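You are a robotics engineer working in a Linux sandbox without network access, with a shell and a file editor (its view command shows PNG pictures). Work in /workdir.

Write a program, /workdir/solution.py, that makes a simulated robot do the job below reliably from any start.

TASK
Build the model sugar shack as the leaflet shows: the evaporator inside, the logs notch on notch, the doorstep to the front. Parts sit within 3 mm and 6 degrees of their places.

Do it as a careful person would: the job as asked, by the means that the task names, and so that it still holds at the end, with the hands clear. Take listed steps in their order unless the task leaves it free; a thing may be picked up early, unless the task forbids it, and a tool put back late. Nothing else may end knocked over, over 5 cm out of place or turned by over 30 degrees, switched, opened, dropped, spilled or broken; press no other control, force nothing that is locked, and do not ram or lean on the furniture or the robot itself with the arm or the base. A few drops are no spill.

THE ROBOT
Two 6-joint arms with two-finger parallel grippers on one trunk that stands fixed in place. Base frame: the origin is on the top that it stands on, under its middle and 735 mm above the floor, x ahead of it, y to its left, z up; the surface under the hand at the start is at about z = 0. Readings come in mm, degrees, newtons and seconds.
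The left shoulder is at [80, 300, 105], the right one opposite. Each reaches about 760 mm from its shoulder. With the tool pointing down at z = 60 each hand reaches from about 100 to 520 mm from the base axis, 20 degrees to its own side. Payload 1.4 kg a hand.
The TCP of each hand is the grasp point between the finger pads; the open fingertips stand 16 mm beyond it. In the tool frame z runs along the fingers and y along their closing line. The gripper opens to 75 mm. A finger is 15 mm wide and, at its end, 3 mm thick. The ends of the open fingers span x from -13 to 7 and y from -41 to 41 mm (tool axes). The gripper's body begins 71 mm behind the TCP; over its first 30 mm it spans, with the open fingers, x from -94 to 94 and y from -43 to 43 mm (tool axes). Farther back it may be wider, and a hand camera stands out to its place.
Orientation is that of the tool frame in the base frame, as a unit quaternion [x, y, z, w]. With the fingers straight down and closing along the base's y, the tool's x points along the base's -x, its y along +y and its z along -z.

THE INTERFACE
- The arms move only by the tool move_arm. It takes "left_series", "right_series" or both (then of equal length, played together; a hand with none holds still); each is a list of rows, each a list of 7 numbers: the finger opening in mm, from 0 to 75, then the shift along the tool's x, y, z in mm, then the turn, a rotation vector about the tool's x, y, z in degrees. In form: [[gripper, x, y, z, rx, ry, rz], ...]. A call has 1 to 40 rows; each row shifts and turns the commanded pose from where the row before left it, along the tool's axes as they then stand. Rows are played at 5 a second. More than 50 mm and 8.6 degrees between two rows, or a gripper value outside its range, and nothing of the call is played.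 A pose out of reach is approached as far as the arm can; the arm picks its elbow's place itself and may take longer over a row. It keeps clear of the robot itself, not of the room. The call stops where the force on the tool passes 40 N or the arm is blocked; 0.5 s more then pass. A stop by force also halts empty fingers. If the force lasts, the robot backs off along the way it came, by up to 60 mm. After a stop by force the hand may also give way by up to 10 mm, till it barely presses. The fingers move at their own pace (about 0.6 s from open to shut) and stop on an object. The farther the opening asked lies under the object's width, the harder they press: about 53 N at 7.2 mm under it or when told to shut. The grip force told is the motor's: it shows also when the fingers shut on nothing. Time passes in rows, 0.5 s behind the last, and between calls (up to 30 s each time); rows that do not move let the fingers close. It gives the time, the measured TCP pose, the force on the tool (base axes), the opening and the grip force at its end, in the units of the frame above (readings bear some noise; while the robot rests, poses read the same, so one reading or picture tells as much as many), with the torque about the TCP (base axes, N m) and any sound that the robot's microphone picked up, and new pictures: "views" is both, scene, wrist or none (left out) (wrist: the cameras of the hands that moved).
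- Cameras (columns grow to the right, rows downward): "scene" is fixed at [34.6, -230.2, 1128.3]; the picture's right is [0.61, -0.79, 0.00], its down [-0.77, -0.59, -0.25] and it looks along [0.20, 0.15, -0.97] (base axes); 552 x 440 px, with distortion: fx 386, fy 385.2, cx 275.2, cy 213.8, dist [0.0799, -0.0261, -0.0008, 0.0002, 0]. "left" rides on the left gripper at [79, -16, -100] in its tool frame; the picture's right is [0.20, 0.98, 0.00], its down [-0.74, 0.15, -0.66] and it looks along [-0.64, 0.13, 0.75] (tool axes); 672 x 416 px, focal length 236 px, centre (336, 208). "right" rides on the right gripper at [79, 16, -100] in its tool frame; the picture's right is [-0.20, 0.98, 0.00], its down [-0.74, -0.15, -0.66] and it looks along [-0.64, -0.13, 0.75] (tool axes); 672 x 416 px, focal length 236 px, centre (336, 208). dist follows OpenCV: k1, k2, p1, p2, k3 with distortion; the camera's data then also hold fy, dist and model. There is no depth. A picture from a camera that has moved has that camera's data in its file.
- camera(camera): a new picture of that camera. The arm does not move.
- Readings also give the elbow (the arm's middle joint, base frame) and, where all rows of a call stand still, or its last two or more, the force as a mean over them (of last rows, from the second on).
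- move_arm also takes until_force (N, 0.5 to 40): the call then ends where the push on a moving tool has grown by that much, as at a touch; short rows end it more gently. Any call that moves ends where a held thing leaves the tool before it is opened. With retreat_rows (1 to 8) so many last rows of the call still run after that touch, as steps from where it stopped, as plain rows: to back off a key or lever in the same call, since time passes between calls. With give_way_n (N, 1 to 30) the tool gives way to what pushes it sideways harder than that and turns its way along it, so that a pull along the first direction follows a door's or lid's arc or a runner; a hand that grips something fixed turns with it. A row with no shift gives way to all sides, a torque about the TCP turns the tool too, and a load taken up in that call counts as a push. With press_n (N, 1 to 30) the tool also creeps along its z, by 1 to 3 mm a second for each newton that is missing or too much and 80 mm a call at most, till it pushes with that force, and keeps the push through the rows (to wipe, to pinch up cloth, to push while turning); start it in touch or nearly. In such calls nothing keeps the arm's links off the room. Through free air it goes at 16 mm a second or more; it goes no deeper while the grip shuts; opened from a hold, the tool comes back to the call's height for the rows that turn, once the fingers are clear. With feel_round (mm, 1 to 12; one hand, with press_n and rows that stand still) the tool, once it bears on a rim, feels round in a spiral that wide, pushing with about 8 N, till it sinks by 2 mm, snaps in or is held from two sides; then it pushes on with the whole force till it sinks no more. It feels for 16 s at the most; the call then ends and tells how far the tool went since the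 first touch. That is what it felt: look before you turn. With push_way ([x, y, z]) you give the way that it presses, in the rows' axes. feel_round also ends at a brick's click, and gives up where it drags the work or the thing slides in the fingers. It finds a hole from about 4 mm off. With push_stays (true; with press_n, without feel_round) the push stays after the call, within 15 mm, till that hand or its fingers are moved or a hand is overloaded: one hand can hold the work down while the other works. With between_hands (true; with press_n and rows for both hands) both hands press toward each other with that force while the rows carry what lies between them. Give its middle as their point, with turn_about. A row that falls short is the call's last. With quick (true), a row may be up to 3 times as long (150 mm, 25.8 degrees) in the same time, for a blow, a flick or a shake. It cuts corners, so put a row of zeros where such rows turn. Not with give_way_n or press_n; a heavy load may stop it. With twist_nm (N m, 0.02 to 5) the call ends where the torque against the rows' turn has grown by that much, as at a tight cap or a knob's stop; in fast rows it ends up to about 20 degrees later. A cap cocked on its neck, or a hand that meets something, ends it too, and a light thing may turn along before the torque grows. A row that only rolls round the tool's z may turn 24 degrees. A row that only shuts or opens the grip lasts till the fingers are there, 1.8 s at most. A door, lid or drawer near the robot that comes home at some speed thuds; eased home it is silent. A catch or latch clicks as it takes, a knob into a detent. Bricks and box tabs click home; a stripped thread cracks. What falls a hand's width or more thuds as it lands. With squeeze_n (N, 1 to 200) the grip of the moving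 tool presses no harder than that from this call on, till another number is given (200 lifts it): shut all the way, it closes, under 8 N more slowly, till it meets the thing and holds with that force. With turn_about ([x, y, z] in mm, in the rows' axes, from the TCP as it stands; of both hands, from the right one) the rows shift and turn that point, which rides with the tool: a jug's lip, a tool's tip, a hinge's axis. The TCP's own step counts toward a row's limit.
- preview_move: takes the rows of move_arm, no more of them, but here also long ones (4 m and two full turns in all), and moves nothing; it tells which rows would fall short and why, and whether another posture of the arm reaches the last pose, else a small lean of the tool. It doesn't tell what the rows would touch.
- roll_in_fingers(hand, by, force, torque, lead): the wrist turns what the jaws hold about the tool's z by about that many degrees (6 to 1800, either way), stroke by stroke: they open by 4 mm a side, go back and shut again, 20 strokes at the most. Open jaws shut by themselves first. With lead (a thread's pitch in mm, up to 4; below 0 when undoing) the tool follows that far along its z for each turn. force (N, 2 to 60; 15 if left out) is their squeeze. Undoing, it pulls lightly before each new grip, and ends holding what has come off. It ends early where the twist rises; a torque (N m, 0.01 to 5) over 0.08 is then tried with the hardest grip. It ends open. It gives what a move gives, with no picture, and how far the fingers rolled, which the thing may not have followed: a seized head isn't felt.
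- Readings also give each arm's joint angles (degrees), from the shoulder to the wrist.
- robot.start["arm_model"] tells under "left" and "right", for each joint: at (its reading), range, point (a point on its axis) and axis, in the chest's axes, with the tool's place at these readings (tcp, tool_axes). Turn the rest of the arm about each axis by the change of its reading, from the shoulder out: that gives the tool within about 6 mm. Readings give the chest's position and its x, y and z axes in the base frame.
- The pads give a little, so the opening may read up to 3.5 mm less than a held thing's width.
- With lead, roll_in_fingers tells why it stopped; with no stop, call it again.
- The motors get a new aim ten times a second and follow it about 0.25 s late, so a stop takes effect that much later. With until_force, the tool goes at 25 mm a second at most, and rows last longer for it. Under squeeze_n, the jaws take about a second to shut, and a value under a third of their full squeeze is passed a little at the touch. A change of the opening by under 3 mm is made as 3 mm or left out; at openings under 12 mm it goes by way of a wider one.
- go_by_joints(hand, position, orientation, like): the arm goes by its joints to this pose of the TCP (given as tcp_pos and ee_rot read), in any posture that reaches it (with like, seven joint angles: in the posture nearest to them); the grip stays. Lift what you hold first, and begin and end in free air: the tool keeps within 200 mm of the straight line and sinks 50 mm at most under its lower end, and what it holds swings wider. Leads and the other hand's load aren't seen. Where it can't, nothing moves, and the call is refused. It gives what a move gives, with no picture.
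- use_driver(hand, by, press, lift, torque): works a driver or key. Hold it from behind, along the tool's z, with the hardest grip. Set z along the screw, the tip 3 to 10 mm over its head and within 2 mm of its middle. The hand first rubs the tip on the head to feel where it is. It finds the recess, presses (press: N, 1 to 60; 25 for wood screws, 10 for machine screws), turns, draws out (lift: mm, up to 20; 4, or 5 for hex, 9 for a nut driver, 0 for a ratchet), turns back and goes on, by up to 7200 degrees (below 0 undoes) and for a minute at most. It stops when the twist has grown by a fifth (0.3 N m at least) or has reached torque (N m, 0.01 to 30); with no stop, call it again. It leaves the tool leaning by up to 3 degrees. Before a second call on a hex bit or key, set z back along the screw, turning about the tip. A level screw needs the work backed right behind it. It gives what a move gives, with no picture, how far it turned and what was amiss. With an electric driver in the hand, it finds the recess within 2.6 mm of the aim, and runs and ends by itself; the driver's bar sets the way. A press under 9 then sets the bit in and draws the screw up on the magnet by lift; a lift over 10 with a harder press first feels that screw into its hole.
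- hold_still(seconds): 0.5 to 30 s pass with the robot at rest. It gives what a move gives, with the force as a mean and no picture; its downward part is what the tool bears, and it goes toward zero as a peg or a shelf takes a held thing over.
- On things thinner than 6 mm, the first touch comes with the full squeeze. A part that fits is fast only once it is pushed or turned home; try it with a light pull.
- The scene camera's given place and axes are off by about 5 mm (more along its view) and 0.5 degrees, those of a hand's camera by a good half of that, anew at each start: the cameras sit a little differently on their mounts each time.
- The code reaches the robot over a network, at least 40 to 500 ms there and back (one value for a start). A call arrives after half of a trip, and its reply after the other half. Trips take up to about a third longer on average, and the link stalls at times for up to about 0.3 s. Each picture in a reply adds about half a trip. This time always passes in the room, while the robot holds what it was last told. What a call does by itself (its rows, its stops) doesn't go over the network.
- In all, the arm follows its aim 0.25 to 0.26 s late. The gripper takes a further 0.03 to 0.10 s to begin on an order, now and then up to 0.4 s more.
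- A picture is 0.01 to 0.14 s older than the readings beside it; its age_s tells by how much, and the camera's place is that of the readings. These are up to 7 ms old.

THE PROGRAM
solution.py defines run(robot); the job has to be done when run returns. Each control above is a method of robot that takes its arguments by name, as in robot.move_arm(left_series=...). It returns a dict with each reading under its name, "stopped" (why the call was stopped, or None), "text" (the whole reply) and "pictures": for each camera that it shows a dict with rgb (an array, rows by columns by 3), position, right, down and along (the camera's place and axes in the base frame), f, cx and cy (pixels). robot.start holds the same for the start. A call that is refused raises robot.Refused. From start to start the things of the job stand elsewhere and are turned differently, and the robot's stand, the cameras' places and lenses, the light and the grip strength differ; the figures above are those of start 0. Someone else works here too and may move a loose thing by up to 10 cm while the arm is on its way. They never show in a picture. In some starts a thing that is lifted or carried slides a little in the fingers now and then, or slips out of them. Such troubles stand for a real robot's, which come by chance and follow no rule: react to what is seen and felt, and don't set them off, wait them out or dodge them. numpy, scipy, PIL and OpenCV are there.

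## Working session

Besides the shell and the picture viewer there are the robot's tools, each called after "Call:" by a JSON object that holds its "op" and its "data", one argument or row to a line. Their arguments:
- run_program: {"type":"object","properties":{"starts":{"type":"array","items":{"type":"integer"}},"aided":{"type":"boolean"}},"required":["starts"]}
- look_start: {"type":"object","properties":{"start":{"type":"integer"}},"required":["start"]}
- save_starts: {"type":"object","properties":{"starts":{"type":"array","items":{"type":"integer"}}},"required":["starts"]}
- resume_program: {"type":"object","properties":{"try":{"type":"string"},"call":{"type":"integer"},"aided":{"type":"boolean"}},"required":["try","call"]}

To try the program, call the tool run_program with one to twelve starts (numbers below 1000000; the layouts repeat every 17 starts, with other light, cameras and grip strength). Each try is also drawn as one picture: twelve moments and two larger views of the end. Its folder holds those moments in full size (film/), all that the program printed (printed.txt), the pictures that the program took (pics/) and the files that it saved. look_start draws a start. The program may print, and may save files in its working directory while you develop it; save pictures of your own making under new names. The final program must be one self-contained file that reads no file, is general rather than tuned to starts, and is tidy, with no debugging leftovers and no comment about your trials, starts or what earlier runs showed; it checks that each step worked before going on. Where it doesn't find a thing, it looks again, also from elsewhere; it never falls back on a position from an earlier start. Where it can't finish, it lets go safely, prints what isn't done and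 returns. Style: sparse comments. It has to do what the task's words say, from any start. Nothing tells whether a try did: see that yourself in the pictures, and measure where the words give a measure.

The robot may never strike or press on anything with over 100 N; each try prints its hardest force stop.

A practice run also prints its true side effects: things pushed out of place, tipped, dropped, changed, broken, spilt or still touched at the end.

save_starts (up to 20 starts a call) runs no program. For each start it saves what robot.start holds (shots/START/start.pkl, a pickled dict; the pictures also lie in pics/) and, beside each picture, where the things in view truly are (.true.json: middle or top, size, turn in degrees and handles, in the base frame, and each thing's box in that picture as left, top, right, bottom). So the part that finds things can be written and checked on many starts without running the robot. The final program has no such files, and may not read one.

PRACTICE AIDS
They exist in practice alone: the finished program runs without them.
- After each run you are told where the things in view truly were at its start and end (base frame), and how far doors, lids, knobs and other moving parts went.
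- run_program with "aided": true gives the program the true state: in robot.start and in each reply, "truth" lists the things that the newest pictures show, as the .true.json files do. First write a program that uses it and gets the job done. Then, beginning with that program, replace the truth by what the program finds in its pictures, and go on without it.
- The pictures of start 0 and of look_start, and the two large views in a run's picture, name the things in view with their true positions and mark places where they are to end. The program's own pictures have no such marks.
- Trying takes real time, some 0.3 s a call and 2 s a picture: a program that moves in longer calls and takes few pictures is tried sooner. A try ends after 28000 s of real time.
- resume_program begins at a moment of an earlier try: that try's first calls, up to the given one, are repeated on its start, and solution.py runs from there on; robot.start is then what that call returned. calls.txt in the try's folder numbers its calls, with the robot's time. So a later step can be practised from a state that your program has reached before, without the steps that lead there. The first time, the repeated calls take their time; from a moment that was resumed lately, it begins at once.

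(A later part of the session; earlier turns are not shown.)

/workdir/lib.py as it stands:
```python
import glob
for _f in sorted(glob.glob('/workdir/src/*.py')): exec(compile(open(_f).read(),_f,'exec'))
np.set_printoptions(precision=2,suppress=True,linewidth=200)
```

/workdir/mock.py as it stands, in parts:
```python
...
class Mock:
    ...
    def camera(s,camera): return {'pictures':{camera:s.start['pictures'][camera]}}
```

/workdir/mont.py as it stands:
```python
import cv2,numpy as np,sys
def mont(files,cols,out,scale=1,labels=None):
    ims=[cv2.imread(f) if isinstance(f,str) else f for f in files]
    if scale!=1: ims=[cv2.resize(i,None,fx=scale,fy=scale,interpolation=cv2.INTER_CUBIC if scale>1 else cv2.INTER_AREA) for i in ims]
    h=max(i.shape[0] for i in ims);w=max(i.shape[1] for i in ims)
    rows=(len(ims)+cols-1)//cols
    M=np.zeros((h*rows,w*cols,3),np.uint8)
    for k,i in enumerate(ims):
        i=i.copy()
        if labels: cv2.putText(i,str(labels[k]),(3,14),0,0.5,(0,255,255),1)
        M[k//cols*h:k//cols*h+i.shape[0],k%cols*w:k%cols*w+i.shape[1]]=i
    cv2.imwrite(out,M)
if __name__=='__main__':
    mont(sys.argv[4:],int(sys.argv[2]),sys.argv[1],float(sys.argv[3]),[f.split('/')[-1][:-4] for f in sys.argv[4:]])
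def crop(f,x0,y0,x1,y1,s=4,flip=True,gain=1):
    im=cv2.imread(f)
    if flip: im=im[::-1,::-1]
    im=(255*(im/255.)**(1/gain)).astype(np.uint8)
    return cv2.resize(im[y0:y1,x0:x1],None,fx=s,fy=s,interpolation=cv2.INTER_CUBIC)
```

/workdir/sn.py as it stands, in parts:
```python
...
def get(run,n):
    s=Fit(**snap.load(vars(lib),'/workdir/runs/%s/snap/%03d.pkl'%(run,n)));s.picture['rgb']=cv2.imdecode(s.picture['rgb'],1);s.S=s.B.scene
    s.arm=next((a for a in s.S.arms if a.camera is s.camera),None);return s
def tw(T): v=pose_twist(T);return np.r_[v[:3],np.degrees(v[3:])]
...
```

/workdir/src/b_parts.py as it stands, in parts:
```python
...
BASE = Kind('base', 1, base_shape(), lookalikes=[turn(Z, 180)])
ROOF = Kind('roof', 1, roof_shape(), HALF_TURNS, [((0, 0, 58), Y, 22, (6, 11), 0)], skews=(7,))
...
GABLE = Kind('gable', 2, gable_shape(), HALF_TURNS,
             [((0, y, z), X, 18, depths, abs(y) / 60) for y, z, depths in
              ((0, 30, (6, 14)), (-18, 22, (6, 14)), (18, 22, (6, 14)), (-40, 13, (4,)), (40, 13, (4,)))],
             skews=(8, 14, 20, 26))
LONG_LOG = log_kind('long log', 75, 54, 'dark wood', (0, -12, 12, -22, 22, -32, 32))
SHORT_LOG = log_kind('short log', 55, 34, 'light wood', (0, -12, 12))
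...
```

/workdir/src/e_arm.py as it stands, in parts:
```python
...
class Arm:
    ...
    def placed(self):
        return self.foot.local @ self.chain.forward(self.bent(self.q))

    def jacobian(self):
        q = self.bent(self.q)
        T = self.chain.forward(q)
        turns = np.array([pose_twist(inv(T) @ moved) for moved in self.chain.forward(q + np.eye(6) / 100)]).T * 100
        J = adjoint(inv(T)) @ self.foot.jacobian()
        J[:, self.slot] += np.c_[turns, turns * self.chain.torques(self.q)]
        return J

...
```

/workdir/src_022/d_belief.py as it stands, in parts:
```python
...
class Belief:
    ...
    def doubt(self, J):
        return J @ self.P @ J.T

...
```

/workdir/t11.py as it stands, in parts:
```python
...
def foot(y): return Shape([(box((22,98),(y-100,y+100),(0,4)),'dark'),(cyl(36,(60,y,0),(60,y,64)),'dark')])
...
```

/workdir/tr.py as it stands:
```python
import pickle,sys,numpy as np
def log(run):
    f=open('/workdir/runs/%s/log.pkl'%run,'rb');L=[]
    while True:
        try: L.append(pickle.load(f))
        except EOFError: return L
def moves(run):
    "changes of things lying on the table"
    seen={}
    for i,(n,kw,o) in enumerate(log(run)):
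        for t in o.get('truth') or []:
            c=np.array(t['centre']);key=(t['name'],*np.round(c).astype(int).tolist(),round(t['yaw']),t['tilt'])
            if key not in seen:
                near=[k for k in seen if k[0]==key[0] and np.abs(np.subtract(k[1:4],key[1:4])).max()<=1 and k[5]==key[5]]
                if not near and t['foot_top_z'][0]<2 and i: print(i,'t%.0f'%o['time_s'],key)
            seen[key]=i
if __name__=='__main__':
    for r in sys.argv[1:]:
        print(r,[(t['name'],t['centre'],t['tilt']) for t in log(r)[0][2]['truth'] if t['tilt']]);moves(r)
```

```bash
cd /workdir && python3 mont.py view/a.png 2 0.7 runs/023_start14/ov/012.jpg runs/023_start14/ov/014.jpg runs/023_start14/ov/015.jpg runs/023_start14/ov/018.jpg; cat > t55.py <<'EOF'
from sn import *
from tr import log
L=log('023_start14');T=L[0][2]['truth']
for n in (1,2,11,12,13,15):
    s=get('023_start14',n);S=s.S;print(n)
    for a in S.arms:
        print('  ',a.side,a.flaws[:6],'foot',tw(a.foot.local),'sd cam',np.sqrt(np.diag(S.belief.doubt(a.camera.jacobian())))*[1,1,1,57,57,57],a.camera.local[:3,3])
    print('  ',[(t.kind.name[:3],*(t.placed()[:2,3]-min((x['centre'] for x in T),key=lambda c:np.linalg.norm(c-t.placed()[:3,3]))[:2]).round().tolist()) for t in S.things if t.kind in (BASE,LONG_LOG,SHORT_LOG,ROOF,GABLE)])
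EOF
python3 t55.py
```

```text
1
   left [ 1.17 -0.6  -0.49 -4.63  9.83 -7.68] foot [ -3.33  -4.62 -10.67   1.58  -0.27  -0.42] sd cam [8.76 4.92 6.82 0.85 1.84 1.84] [ 75.42 -15.97 -98.22]
   right [-0.09 -0.17 -0.01  1.6  -0.49 -0.21] foot [ 0.35  0.11  0.63 -0.07 -0.06  0.03] sd cam [8.61 8.82 4.83 0.71 1.6  1.86] [  78.43   16.63 -100.73]
   [('sho', 27.0, 48.0), ('sho', -1.0, -11.0), ('sho', 18.0, 18.0), ('lon', -23.0, 39.0), ('lon', 39.0, 34.0), ('bas', -13.0, -1.0), ('roo', -5.0, -0.0), ('gab', 1.0, 0.0)]
2
   left [ 1.17 -0.6  -0.49 -4.63  9.83 -7.68] foot [ -3.33  -4.62 -10.67   1.58  -0.27  -0.42] sd cam [8.76 4.92 6.82 0.85 1.84 1.84] [ 75.42 -15.97 -98.22]
   right [-0.34  0.07  0.13  1.73 -0.32 -2.55] foot [ 1.18  0.01  0.57  0.07 -0.46  0.12] sd cam [7.62 6.63 4.79 0.66 0.41 0.93] [  78.42   17.02 -100.59]
   [('sho', 27.0, 48.0), ('sho', -1.0, -11.0), ('sho', 18.0, 18.0), ('lon', -23.0, 39.0), ('lon', 39.0, 34.0), ('bas', -8.0, 4.0), ('roo', -8.0, 2.0), ('gab', -6.0, 2.0)]
11
   left [ 1.17 -0.6  -0.49 -4.63  9.83 -7.68] foot [ -3.33  -4.62 -10.67   1.58  -0.27  -0.42] sd cam [8.76 4.92 6.82 0.85 1.84 1.84] [ 75.42 -15.97 -98.22]
   right [-0.4   0.47  0.2   1.95 -0.37 -2.55] foot [ 0.66 -0.48 -0.75  0.13 -0.95  0.15] sd cam [4.89 5.31 3.73 0.33 0.42 0.67] [  78.64   16.84 -100.43]
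   [('sho', -15.0, 6.0), ('sho', -16.0, 7.0), ('lon', -13.0, 5.0), ('bas', -11.0, 4.0), ('roo', -10.0, 3.0), ('gab', -8.0, 3.0), ('sho', -15.0, 4.0), ('lon', -14.0, 3.0), ('lon', -14.0, 4.0), ('sho', -14.0, 5.0), ('lon', -13.0, 5.0), ('lon', -14.0, 2.0), ('lon', -14.0, 6.0), ('sho', -15.0, 3.0), ('sho', -17.0, 7.0), ('gab', -6.0, -0.0)]
12
   left [ 1.17 -0.6  -0.49 -4.63  9.83 -7.68] foot [ -3.33  -4.62 -10.67   1.58  -0.27  -0.42] sd cam [7.54 7.53 4.52 0.72 1.59 1.92] [ 75.42 -15.97 -98.22]
   right [-0.41  0.48  0.2   1.95 -0.37 -2.54] foot [ 0.62 -0.46 -0.67  0.13 -0.95  0.15] sd cam [4.88 1.98 4.25 0.37 0.72 0.26] [  78.64   16.83 -100.43]
   [('sho', -15.0, 6.0), ('sho', -16.0, 7.0), ('lon', -13.0, 5.0), ('bas', -11.0, 4.0), ('roo', -10.0, 3.0), ('gab', -8.0, 3.0), ('sho', -16.0, 4.0), ('lon', -14.0, 3.0), ('lon', -15.0, 4.0), ('sho', -14.0, 5.0), ('lon', -13.0, 5.0), ('lon', -14.0, 2.0), ('lon', -14.0, 6.0), ('sho', -15.0, 3.0), ('sho', -17.0, 7.0), ('gab', -6.0, -0.0)]
13
   left [ 1.14 -0.4  -0.87 -4.62  9.19 -5.86] foot [ -3.53  -4.08 -12.8    2.16  -0.29  -0.41] sd cam [8.23 7.63 5.86 0.82 1.6  1.84] [ 75.37 -16.13 -98.24]
   right [-0.41  0.48  0.2   1.95 -0.37 -2.54] foot [ 0.62 -0.46 -0.67  0.13 -0.95  0.15] sd cam [4.88 1.98 4.25 0.37 0.72 0.26] [  78.64   16.83 -100.43]
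   [('sho', -15.0, 6.0), ('sho', -16.0, 7.0), ('lon', -13.0, 5.0), ('bas', -11.0, 4.0), ('roo', -10.0, 3.0), ('gab', -8.0, 3.0), ('sho', -16.0, 4.0), ('lon', -14.0, 3.0), ('lon', -15.0, 4.0), ('sho', -14.0, 5.0), ('lon', -13.0, 5.0), ('lon', -14.0, 2.0), ('lon', -14.0, 6.0), ('sho', -15.0, 3.0), ('sho', -17.0, 7.0), ('gab', -6.0, -0.0), ('sho', -11.0, 69.0)]
15
   left [ 0.99 -0.32 -1.18 -5.14  8.89 -3.64] foot [ -3.9   -3.38 -13.52   2.48  -0.36  -0.35] sd cam [8.03 7.11 2.04 0.56 1.39 1.77] [ 75.17 -16.26 -98.4 ]
   right [-0.41  0.48  0.2   1.95 -0.37 -2.54] foot [ 0.62 -0.46 -0.67  0.13 -0.95  0.15] sd cam [4.88 1.98 4.25 0.37 0.72 0.26] [  78.64   16.83 -100.43]
   [('sho', -15.0, 6.0), ('sho', -46.0, 23.0), ('lon', -13.0, 5.0), ('bas', -11.0, 4.0), ('roo', -10.0, 3.0), ('gab', -8.0, 3.0), ('sho', -16.0, 4.0), ('lon', -14.0, 3.0), ('lon', -15.0, 4.0), ('sho', -14.0, 5.0), ('lon', -13.0, 5.0), ('lon', -14.0, 2.0), ('lon', -14.0, 6.0), ('sho', -15.0, 3.0), ('sho', 31.0, 5.0), ('gab', -6.0, -0.0), ('sho', 16.0, 79.0), ('sho', 11.0, 70.0)]
```

View /workdir/view/a.png

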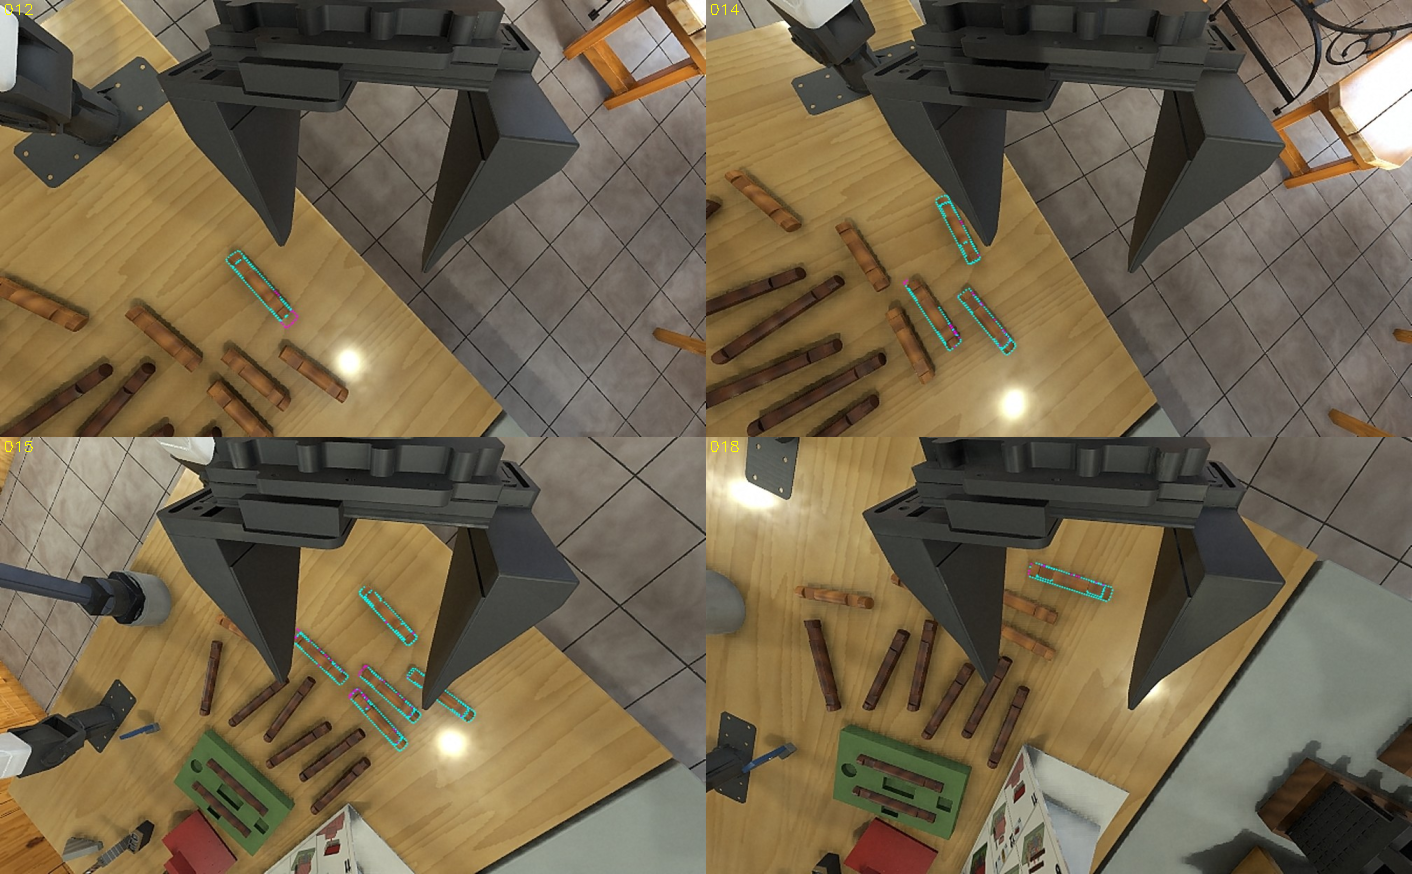

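```bash
cd /workdir && ls && wc -l src/*.py && cat src/a_geom.py src/b_parts.py
```

```text
R.pkl
T5.txt
__pycache__
all.py
all.txt
an1.py
an2.py
an3.py
an4.py
an5.py
an6.py
an7.py
ba.py
base004.pkl
build.py
cal.py
cfg.py
chain0.py
col.pkl
col0.py
crops.py
dev.py
e1.py
e2.py
e3.py
ed.py
ev.py
fing.py
geo.py
kin.py
lib.py
lst.py
lt.py
meas.py
meas006.pkl
meas2.py
mock.py
mocktest.py
mont.py
old_geom.py
old_vision.py
pics
plantest.py
plot.py
puttest.py
replay.py
rerun.py
rl.py
roll.npy
roll.pkl
roll2.pkl
runs
shots
sm.py
sn.py
snap.py
solution.py
spy.py
src
src_016
src_022
srv.py
start0
t1.py
t10.py
t11.py
t12.py
t2.py
t20.py
t3.py
t30.py
t31.py
t32.py
t33.py
t34.py
t35.py
t36.py
t37.py
t38.py
t39.py
t4.py
t40.py
t41.py
t42.py
t43.py
t44.py
t45.py
t46.py
t47.py
t48.py
t49.py
t5.py
t50.py
t51.py
t52.py
t53.py
t54.py
t55.py
t6.py
t7.py
t8.py
t9.py
tr.py
trace.py
train.py
tune.py
view
x006.pkl
x_dev.py
x_dither.py
x_id.py
x_id2.py
x_id3.py
x_prev.py
x_prev2.py
x_survey.py
   206 src/a_geom.py
   183 src/b_parts.py
    30 src/c0_colour.py
   360 src/c1_vision.py
    78 src/d_belief.py
   314 src/e_arm.py
   188 src/f_plan.py
   319 src/g_scene.py
   363 src/h_job.py
  2041 total
"""Builds the model sugar shack: finds the parts with the hand cameras and sets them in the leaflet's order."""
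import itertools
from contextlib import suppress
from functools import cache
from types import SimpleNamespace as Fit

import cv2
import numpy as np
from scipy.linalg import block_diag
from scipy.spatial import ConvexHull
from scipy.spatial.transform import Rotation

# ---------------------------------------------------------------- poses (4 x 4, mm, degrees)

X, Y, Z = np.eye(3)
SAME = np.eye(4)


def pose(place=(0, 0, 0), axes=np.eye(3)):
    T = np.eye(4)
    T[:3, :3], T[:3, 3] = axes, place
    return T


def turn(axis, degrees):
    return pose(axes=Rotation.from_rotvec(np.asarray(axis, float) * degrees, degrees=True).as_matrix())


def spin(axis, degrees):
    """Rotation matrices about the x, y or z axis (0, 1, 2) for an array of angles."""
    a = np.radians(degrees)
    R = np.zeros(np.shape(a) + (3, 3))
    i, j = (axis + 1) % 3, (axis + 2) % 3
    R[..., axis, axis] = 1
    R[..., i, i] = R[..., j, j] = np.cos(a)
    R[..., j, i], R[..., i, j] = np.sin(a), -np.sin(a)
    return R


def aligned(a, b):
    """The least turn that takes direction a to direction b."""
    axis = np.cross(a, b)
    sine = np.linalg.norm(axis)
    return turn(axis / sine if sine > 1e-9 else X, np.degrees(np.arctan2(sine, np.dot(a, b))))


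def inv(T):
    return pose(-T[:3, :3].T @ T[:3, 3], T[:3, :3].T)


def carry(T, points):
    return np.asarray(points, float) @ np.swapaxes(T[..., :3, :3], -1, -2) + T[..., None, :3, 3]


def shifted(T, by):
    T = T.copy()
    T[..., :3, 3] += by
    return T


def twist_pose(v):
    return pose(v[:3], Rotation.from_rotvec(v[3:]).as_matrix())


def pose_twist(T):
    return np.r_[T[:3, 3], Rotation.from_matrix(T[:3, :3]).as_rotvec()]


def adjoint(T):
    A = np.zeros((6, 6))
    A[:3, :3] = A[3:, 3:] = T[:3, :3]
    A[:3, 3:] = np.cross(T[:3, 3], T[:3, :3].T).T
    return A


def gap(A, B):
    """Distance and angle between two poses."""
    v = pose_twist(inv(A) @ B)
    return np.linalg.norm(v[:3]), np.degrees(np.linalg.norm(v[3:]))


def blend(A, B, share):
    return A @ twist_pose(pose_twist(inv(A) @ B) * share)


def spread(mm, degrees, axes=SAME):
    """Covariance of a pose from its standard deviations along the given axes."""
    A = adjoint(axes)
    return A * np.r_[np.broadcast_to(mm, 3), np.radians(np.broadcast_to(degrees, 3))] ** 2 @ A.T


# ---------------------------------------------------------------- shapes

def box(x, y, z):
    spans = [s if isinstance(s, tuple) else (-s, s) for s in (x, y, z)]
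    return np.array(list(itertools.product(*spans)), float)


def prism(outline, x):
    return np.array([(end, y, z) for end in (x if isinstance(x, tuple) else (-x, x)) for y, z in outline], float)


def ring(radius, z, sides=16):
    a = (np.arange(sides) + .5) * 2 * np.pi / sides
    return np.c_[radius * np.cos(a), radius * np.sin(a), np.full(sides, z)]


def lathe(*profile, sides=16):
    return np.vstack([ring(radius, z, sides) for radius, z in profile])


def rim(x, y, z):
    return np.array([(x[0], y[0], z), (x[1], y[0], z), (x[1], y[1], z), (x[0], y[1], z)], float)


class Shape:
    """A union of convex solids (corner points, material), with outlines drawn on upward faces."""

    def __init__(self, solids, outlines=()):
        self.solids = [(np.asarray(points, float), MATERIALS.index(material)) for points, material in solids]
        self.corners = np.vstack([points for points, _ in self.solids] + list(outlines))
        planes, self.first, face_material, edges, sides = [], [], [], [], []
        offset = 0
        for points, material in self.solids:
            equations = ConvexHull(points).equations
            equations = equations[np.unique(equations.round(4) + 0., axis=0, return_index=True)[1]]
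            on = np.abs(points @ equations[:, :3].T + equations[:, 3]) < 1e-3
            for a, b in zip(*np.nonzero(np.triu(on.T.astype(int) @ on == 2, 1))):
                edges.append(np.flatnonzero(on[:, a] & on[:, b]) + offset)
                sides.append((equations[a, :3], equations[b, :3]))
            self.first.append(len(planes))
            planes += list(equations)
            face_material += [material] * len(equations)
            offset += len(points)
        solid_edges = len(edges)
        for outline in outlines:
            edges += [(offset + i, offset + (i + 1) % len(outline)) for i in range(len(outline))]
            sides += [(Z, Z)] * len(outline)
            offset += len(outline)
        self.planes, self.edges, self.sides = np.array(planes), np.array(edges), np.array(sides)
        self.face_material = np.array(face_material)
        boxes = [np.c_[np.r_[np.eye(3), -np.eye(3)], np.r_[-points.max(0), points.min(0)]] for points, _ in self.solids]
        self.walls = np.vstack([np.r_[a, b] for a, b in zip(np.split(self.planes, self.first[1:]), boxes)])
        self.drawn = np.arange(len(edges)) >= solid_edges
        self.sharp = self.drawn | ((self.sides[:, 0] * self.sides[:, 1]).sum(1) < .72)
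        self.size = np.linalg.norm(np.ptp(self.corners, axis=0))

    def cast(self, origin, rays):
        """Depth and face of each ray's first hit (inf for a miss)."""
        slope = rays @ self.planes[:, :3].T
        slope[slope == 0] = 1e-12
        t = -(self.planes[:, :3] @ origin + self.planes[:, 3]) / slope
        entering = np.where(slope < 0, t, -np.inf)
        enter = np.maximum.reduceat(entering, self.first, axis=1)
        leave = np.minimum.reduceat(np.where(slope > 0, t, np.inf), self.first, axis=1)
        depth = np.where((enter < leave) & (enter > 0), enter, np.inf).min(1)
        return depth, (entering == depth[:, None]).argmax(1)

    def distance(self, points):
        """How far points are outside the shape (a lower bound; below zero inside)."""
        heights = self.walls[:, :3] @ points.T + self.walls[:, 3:]
        return np.min([part.max(0) for part in np.split(heights, self.first[1:] + 6 * np.arange(1, len(self.first)))], 0)

    def scatter(self, count):
        """Points spread over the surface, with their normals (as long as their share of area) and materials."""
        faces, normals, materials = [], [], []
        for points, material in self.solids:
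            hull = ConvexHull(points)
            faces += list(points[hull.simplices])
            normals += list(hull.equations[:, :3])
            materials += [material] * len(hull.simplices)
        faces = np.array(faces)
        total = np.cumsum(np.linalg.norm(np.cross(faces[:, 1] - faces[:, 0], faces[:, 2] - faces[:, 0]), axis=1)) / 2
        k = np.searchsorted(total, (np.arange(count) + .5) * total[-1] / count)
        points = (faces[k] * np.random.default_rng(0).dirichlet((1.3,) * 3, count)[..., None]).sum(1)
        normals, materials = np.array(normals)[k], np.array(materials)[k]
        bare = self.distance(points + .3 * normals) > 0
        return points[bare], normals[bare] * total[-1] / count, materials[bare]

    def skin(self, spacing, count):
        """Points along the edges and on the faces."""
        lines = [np.linspace(a, b, 2 + int(np.linalg.norm(b - a) / spacing)) for a, b in self.corners[self.edges]]
        points = np.vstack(lines + [self.scatter(count)[0]])
        return points[np.unique((points * 2 / spacing).round(), axis=0, return_index=True)[1]]


class Obstacles:
    """The table and bodies (shape, pose) on it."""

    def __init__(self, bodies):
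        corners = [carry(T, shape.corners) for shape, T in bodies]
        self.bodies = [(shape, inv(T)) for shape, T in bodies]
        self.low, self.high = np.array([c.min(0) for c in corners]), np.array([c.max(0) for c in corners])

    def clearance(self, balls, radii, most, table=True):
        """The room, up to most, that each set of balls has."""
        points, radii = balls.reshape(-1, 3), np.broadcast_to(radii, balls.shape[:2]).ravel()
        room = np.minimum(points[:, 2] - radii if table else np.inf + radii, most)
        low, high = points - (radii + most)[:, None], points + (radii + most)[:, None]
        for i in np.flatnonzero(((self.low < high.max(0)) & (self.high > low.min(0))).all(1)):
            near = np.flatnonzero(low[:, 2] < self.high[i, 2])
            near = near[((low[near] < self.high[i]) & (high[near] > self.low[i])).all(1)]
            if len(near):
                shape, back = self.bodies[i]
                room[near] = np.minimum(room[near], shape.distance(carry(back, points[near])) - radii[near])
        return room.reshape(balls.shape[:2]).min(1)
# ---------------------------------------------------------------- the kit

MATERIALS = ['table', 'light wood', 'dark wood', 'green', 'red', 'blue', 'yellow', 'grey', 'dark', 'white', 'steel',
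             'any']
TIP = 16
FINGER = [(TIP, -6, 3), (-10, -27, 7.5), (-32, -45, 17), (-50, -62, 24), (-62, -92, 25)]  # z, far x, thickness
HALF_TURNS = [SAME, turn(Z, 180)]
LOG_TURNS = HALF_TURNS + [turn(X, 180), turn(Y, 180)]
ROLLS = np.arange(-90, 90, 5)


class Kind:
    """A kind of part. A pinch is (middle, closing axis, width, depths of the fingertips past the middle, cost)."""

    def __init__(self, name, count, shape, symmetries=(SAME,), pinches=(), lookalikes=(), skews=(), notch=0,
                 yaws=(0, 360)):
        self.name, self.count, self.shape, self.notch, self.yaws = name, count, shape, notch, yaws
        self.symmetries, self.lookalikes = np.array(symmetries), list(lookalikes)
        self.hull, self.surface = Shape([(shape.corners, 'grey')]), shape.scatter(500)
        self.skin, self.fine_skin = shape.skin(7, 200), shape.skin(4, 600)
        volumes = [ConvexHull(points).volume for points, _ in shape.solids]
        self.middle = np.average([points.mean(0) for points, _ in shape.solids], 0, volumes)
        self.downs = np.array([-Z, Y]) if notch else self.stable_sides() if pinches else -Z[None]
        self.rests = [self.laid(aligned(down, -Z)) for i, down in enumerate(self.downs)
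                      if not (self.symmetries[:, :3, :3] @ down @ self.downs[:i].T > .96).any()]
        self.grips = [grip for pinch in pinches for grip in self.pinched(*pinch, skews)]
        self.grasps, self.picks, self.costs = (np.array([getattr(grip, name) for grip in self.grips])
                                               for name in ('grasp', 'pick', 'cost'))

    def pinched(self, middle, axis, width, depths, cost, skews):
        """Tool poses for a pinch. Out of level reach the hand picks askew, and the part tips into the pads."""
        levels, reaches = np.array(FINGER)[::-1, :2].T
        for side, angle in itertools.product((1, -1), range(0, 360, 10)):
            centred = pose(middle) @ aligned(Y, side * np.array(axis, float)) @ turn(Y, angle)
            x, y, z = carry(inv(centred), self.fine_skin).T
            for depth in depths:
                level = z + TIP - depth
                if ((abs(y) > width / 2 + .5) & (level < TIP + 1) & (x < 8) & (x > np.interp(level, levels, reaches) - 1)).any():
                    continue
                grasp = centred @ pose((depth - TIP) * Z)
                for skew in [0] + [s * skew for skew in skews for s in (-1, 1) if grasp[2, 2] < -.7]:
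                    tipped = pose(middle) @ turn(np.cross(axis, Z), skew) @ pose(np.negative(middle))
                    yield Fit(grasp=grasp, pick=tipped @ grasp, width=width, span=width + .6 * abs(skew),
                              cost=cost + .3 * (1 - depth / max(depths)) + .5 * bool(skew))

    def stable_sides(self):
        """The directions that can point down as it lies on the table, upright first."""
        planes = self.hull.planes
        feet = self.middle - planes[:, :3] * (planes[:, :3] @ self.middle + planes[:, 3])[:, None]
        beyond = np.where(planes[:, :3] @ planes[:, :3].T < .995, feet @ planes[:, :3].T + planes[:, 3], -1)
        downs = planes[beyond.max(1) < -.3, :3]
        return downs[np.argsort(downs[:, 2])]

    def laid(self, T):
        """The nearest pose in which it lies on the table; a log may have rolled by any angle."""
        downs = (T[:3, 0] * T[2, 0] - Z)[None] if self.notch else self.downs @ T[:3, :3].T
        T = pose(T[:3, 3]) @ aligned(downs[downs[:, 2].argmin()], -Z) @ pose(axes=T[:3, :3])
        return shifted(T, -Z * carry(T, self.shape.corners)[:, 2].min())


def log_solids(half, notch, material, sill=False):
    body = [tuple(corner) for corner in ring(9 / np.cos(np.pi / 12), 0, 12)[:, :2]]
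    neck = [(s * y, t * z) for s in (-1, 1) for t in (-1, 1) for y, z in ((9, 2.41), (7.75, 4.5))]
    if sill:
        body, neck = ([(y, z) for y, z in outline if z > 0] + [(9, 0), (-9, 0)] for outline in (body, neck))
    solids = [prism(body, notch - 10)]
    for s in (-1, 1):
        solids += [prism(body, (s * (notch + 10), s * half)), prism(neck, (s * (notch - 10), s * (notch + 10)))]
    return [(points, material) for points in solids]


def log_kind(name, half, notch, material, offsets):
    pinches = [((x, 0, 0), turn(X, roll)[:3, 1], 18, (0, 2, 4, 6), abs(x) / 60)
               for roll in range(0, 180, 10) for x in offsets[:3 if roll else None]]
    return Kind(name, 6, Shape(log_solids(half, notch, material)), LOG_TURNS, pinches,
                [pose(x * X) for x in (-36, -16, 16, 36)], notch=notch)


def roll_of(T):
    """How far a log has rolled from lying with its notches up and down."""
    return (np.degrees(np.arctan2(T[2, 1], T[2, 2])) + 90) % 180 - 90


def notch_outline(eye, x):
    """How far the outline of a log draws in at its notch at x, for each roll; the eye is in its unrolled frame."""
    aslant = abs((np.degrees(np.arctan2(-eye[..., 1:2], eye[..., 2:])) - ROLLS + 90) % 180 - 90)
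    hollow = 8.5 * np.hypot(eye[..., 1:2], eye[..., 2:]) / (abs(eye[..., :1] - x) + 1)
    return 9 - np.maximum(9 * np.cos(np.radians(np.clip(aslant - 27, 0, 60))), np.sqrt(np.maximum(81 - hollow ** 2, 0)))


def base_shape():
    sills = [(points + (4, y, 22), material) for y in (-34, 34)
             for points, material in log_solids(75, 54, 'dark wood', sill=True)]
    pockets = [rim((-25, 33), (-13, 13), 22), rim((-20, 12), (-65.3, -45.3), 22), rim((75, 101), (-13, 13), 22),
               ring(14, 22) - 88 * X]
    return Shape([(box(112, 74, (0, 22)), 'green')] + sills, pockets)


def gable_shape():
    solids = [prism([(-55, 4.5), (55, 4.5), (55, 10.5), (0, 49), (-55, 10.5)], 9), box(9, 24, (0, 4.5)),
              box(9, (44, 55), (0, 4.5)), box(9, (-55, -44), (0, 4.5))]
    return Shape([(points, 'grey') for points in solids])


def roof_shape():
    def slab(side, width, top, bottom):
        return [corner for t in (top, bottom) for corner in
                ((0, 50.3 - 1.22 * t), (side * (width - .573 * t), 50.3 - .7 * width - .819 * t))]

    solids = [box(29, 11, (42, 66))]
    for side in (-1, 1):
        solids.append(prism(slab(side, 64, 0, 3), 69))
        solids += [prism(slab(side, 61.3, 3, 9), (end * 65, end * 69)) for end in (-1, 1)]
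    return Shape([(points, 'red') for points in solids])


def around(step):
    return [turn(Z, angle) for angle in range(0, 360, step)]


LEAFLET = Kind('leaflet', 1, Shape([(prism([(0, 0), (4, 0), (148, 262), (144, 264)], 212), 'white')]),
               lookalikes=[pose(x * X) for x in (-83, -40, 40, 83)], yaws=(-100, -80))
BASE = Kind('base', 1, base_shape(), lookalikes=[turn(Z, 180)])
ROOF = Kind('roof', 1, roof_shape(), HALF_TURNS, [((0, 0, 58), Y, 22, (6, 11), 0)], skews=(7,))
CUPOLA = Kind('cupola', 1, Shape([(box(33.6, 16.3, (0, 18.6)), 'white'),
                                  (prism([(-18, 18.6), (18, 18.6), (18, 20.5), (0, 30.4), (-18, 20.5)], 37), 'red')]),
              HALF_TURNS, [((0, 0, 19), Y, 36, (7, 12), 0)], skews=(8, 15))
GABLE = Kind('gable', 2, gable_shape(), HALF_TURNS,
             [((0, y, z), X, 18, depths, abs(y) / 60) for y, z, depths in
              ((0, 30, (6, 14)), (-18, 22, (6, 14)), (18, 22, (6, 14)), (-40, 13, (4,)), (40, 13, (4,)))],
             skews=(8, 14, 20, 26))
LONG_LOG = log_kind('long log', 75, 54, 'dark wood', (0, -12, 12, -22, 22, -32, 32))
SHORT_LOG = log_kind('short log', 55, 34, 'light wood', (0, -12, 12))
CHIMNEY = Kind('chimney', 1, Shape([(box(11.8, 11.8, (0, 58)), 'grey'), (lathe((6.5, 58), (6.5, 132)), 'any'),
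                                    (lathe((10, 132), (1, 139.3)), 'steel')]), around(90),
               [((0, 0, 46), axis, 23.6, (6, 14), 0) for axis in (X, Y)]
               + [((0, 0, z), T[:3, 0], width, depths, cost) for T in around(15)[:12] for z, width, depths, cost in
                  ((80, 13, (6, 12), .3), (100, 13, (6, 12), .4), (115, 13, (6, 12), .5), (132, 20, (5, 10), 1.5))],
               around(30)[1:3])
EVAPORATOR = Kind('evaporator', 1, Shape([(box(27.8, 11.8, (0, 26)), 'dark'), (box(27.2, 11.6, (26, 33.7)), 'steel')]),
                  HALF_TURNS, [((0, 0, 22), Y, 23.4, (4, 8), 0), ((0, 0, 22), X, 55.8, (4, 8), .2)])
DOOR = Kind('door', 1, Shape([(box(15, 8.8, (0, 10.7)), 'grey'), (box(15, (1.3, 8.6), (10.7, 55.8)), 'blue')]),
            pinches=[((0, 5, 46), Y, 7.7, (4, 9), .2), ((0, 5, 42), X, 29.6, (4, 14), 0)],
            lookalikes=[pose((0, 10, 0)) @ turn(Z, 180)])
BARREL = Kind('barrel', 1, Shape([(lathe((11.6, 0), (13, 2.7), (13, 37.3), (11.6, 40), sides=24), 'yellow')]),
              around(5), [((0, 0, z), T[:3, 0], 26, depths, cost) for T in around(30)[:6]
                          for z, depths, cost in ((27, (4, 11), 0), (36, (4,), .6))])
KINDS = [LEAFLET, BASE, ROOF, CUPOLA, BARREL, DOOR, GABLE, EVAPORATOR, CHIMNEY, LONG_LOG, SHORT_LOG]


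class Step:
    """A part's seat, how deep it goes into what holds it, and the side from which it comes.

    Holders are earlier steps on which it rests at two bearings, with some slack."""

    def __init__(self, kind, seat, depth=0, holders=(), bearing=0 * Z, slack=0, away=0 * Z):
        self.kind, self.seat, self.depth, self.away = kind, seat, depth, away
        self.holders, self.bearings, self.slack = holders, seat[:3, 3] + [bearing, -bearing], slack
        self.thing, self.stopovers = None, 0

    def target(self):
        """Its seat, drawn toward where the holders have come to lie."""
        if not self.holders:
            return self.seat
        offsets = np.array([carry(step.thing.local @ inv(step.thing.seat), point)[0] - point
                            for step, point in zip(self.holders, self.bearings)]) * (1, 1, 0)
        offsets -= offsets.clip(-self.slack, self.slack)
        span = self.bearings[0] - self.bearings[1]
        yaw = np.degrees(np.cross(span, offsets[0] - offsets[1])[2] / (span @ span))
        return shifted(self.seat, offsets.mean(0)) @ turn(Z, yaw)


def leaflet_steps():
    """The parts in the leaflet's order, with their seats on the base; its front is -y."""
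    steps, along = [Step(DOOR, pose((-4, -55.3, 15)), 7), Step(EVAPORATOR, pose((4, 0, 15)), 7)], []
    for z in (31, 49, 67):
        across = [Step(SHORT_LOG, pose((4 + x, 0, z)) @ turn(Z, 90), 4.5, along, 34 * Y, .8) for x in (54, -54)]
        along = [Step(LONG_LOG, pose((4, y, z + 9)), 4.5, across, 54 * X, .8) for y in (34, -34)]
        steps += across + along
    gables = [Step(GABLE, pose((4 + x, 0, 76)), 4.5, along, 34 * Y, .2) for x in (54, -54)]
    roof = Step(ROOF, pose((4, 0, 78.4)), 8, gables, 54 * X, 1.2)
    return steps + gables + [roof, Step(CUPOLA, pose((4, 0, 135.5)), 8.5, [roof, roof], 29 * X, .2),
                             Step(BARREL, pose((-88, 0, 15)), 7, away=-X), Step(CHIMNEY, pose((88, 0, 15)), 7, away=X)]
```

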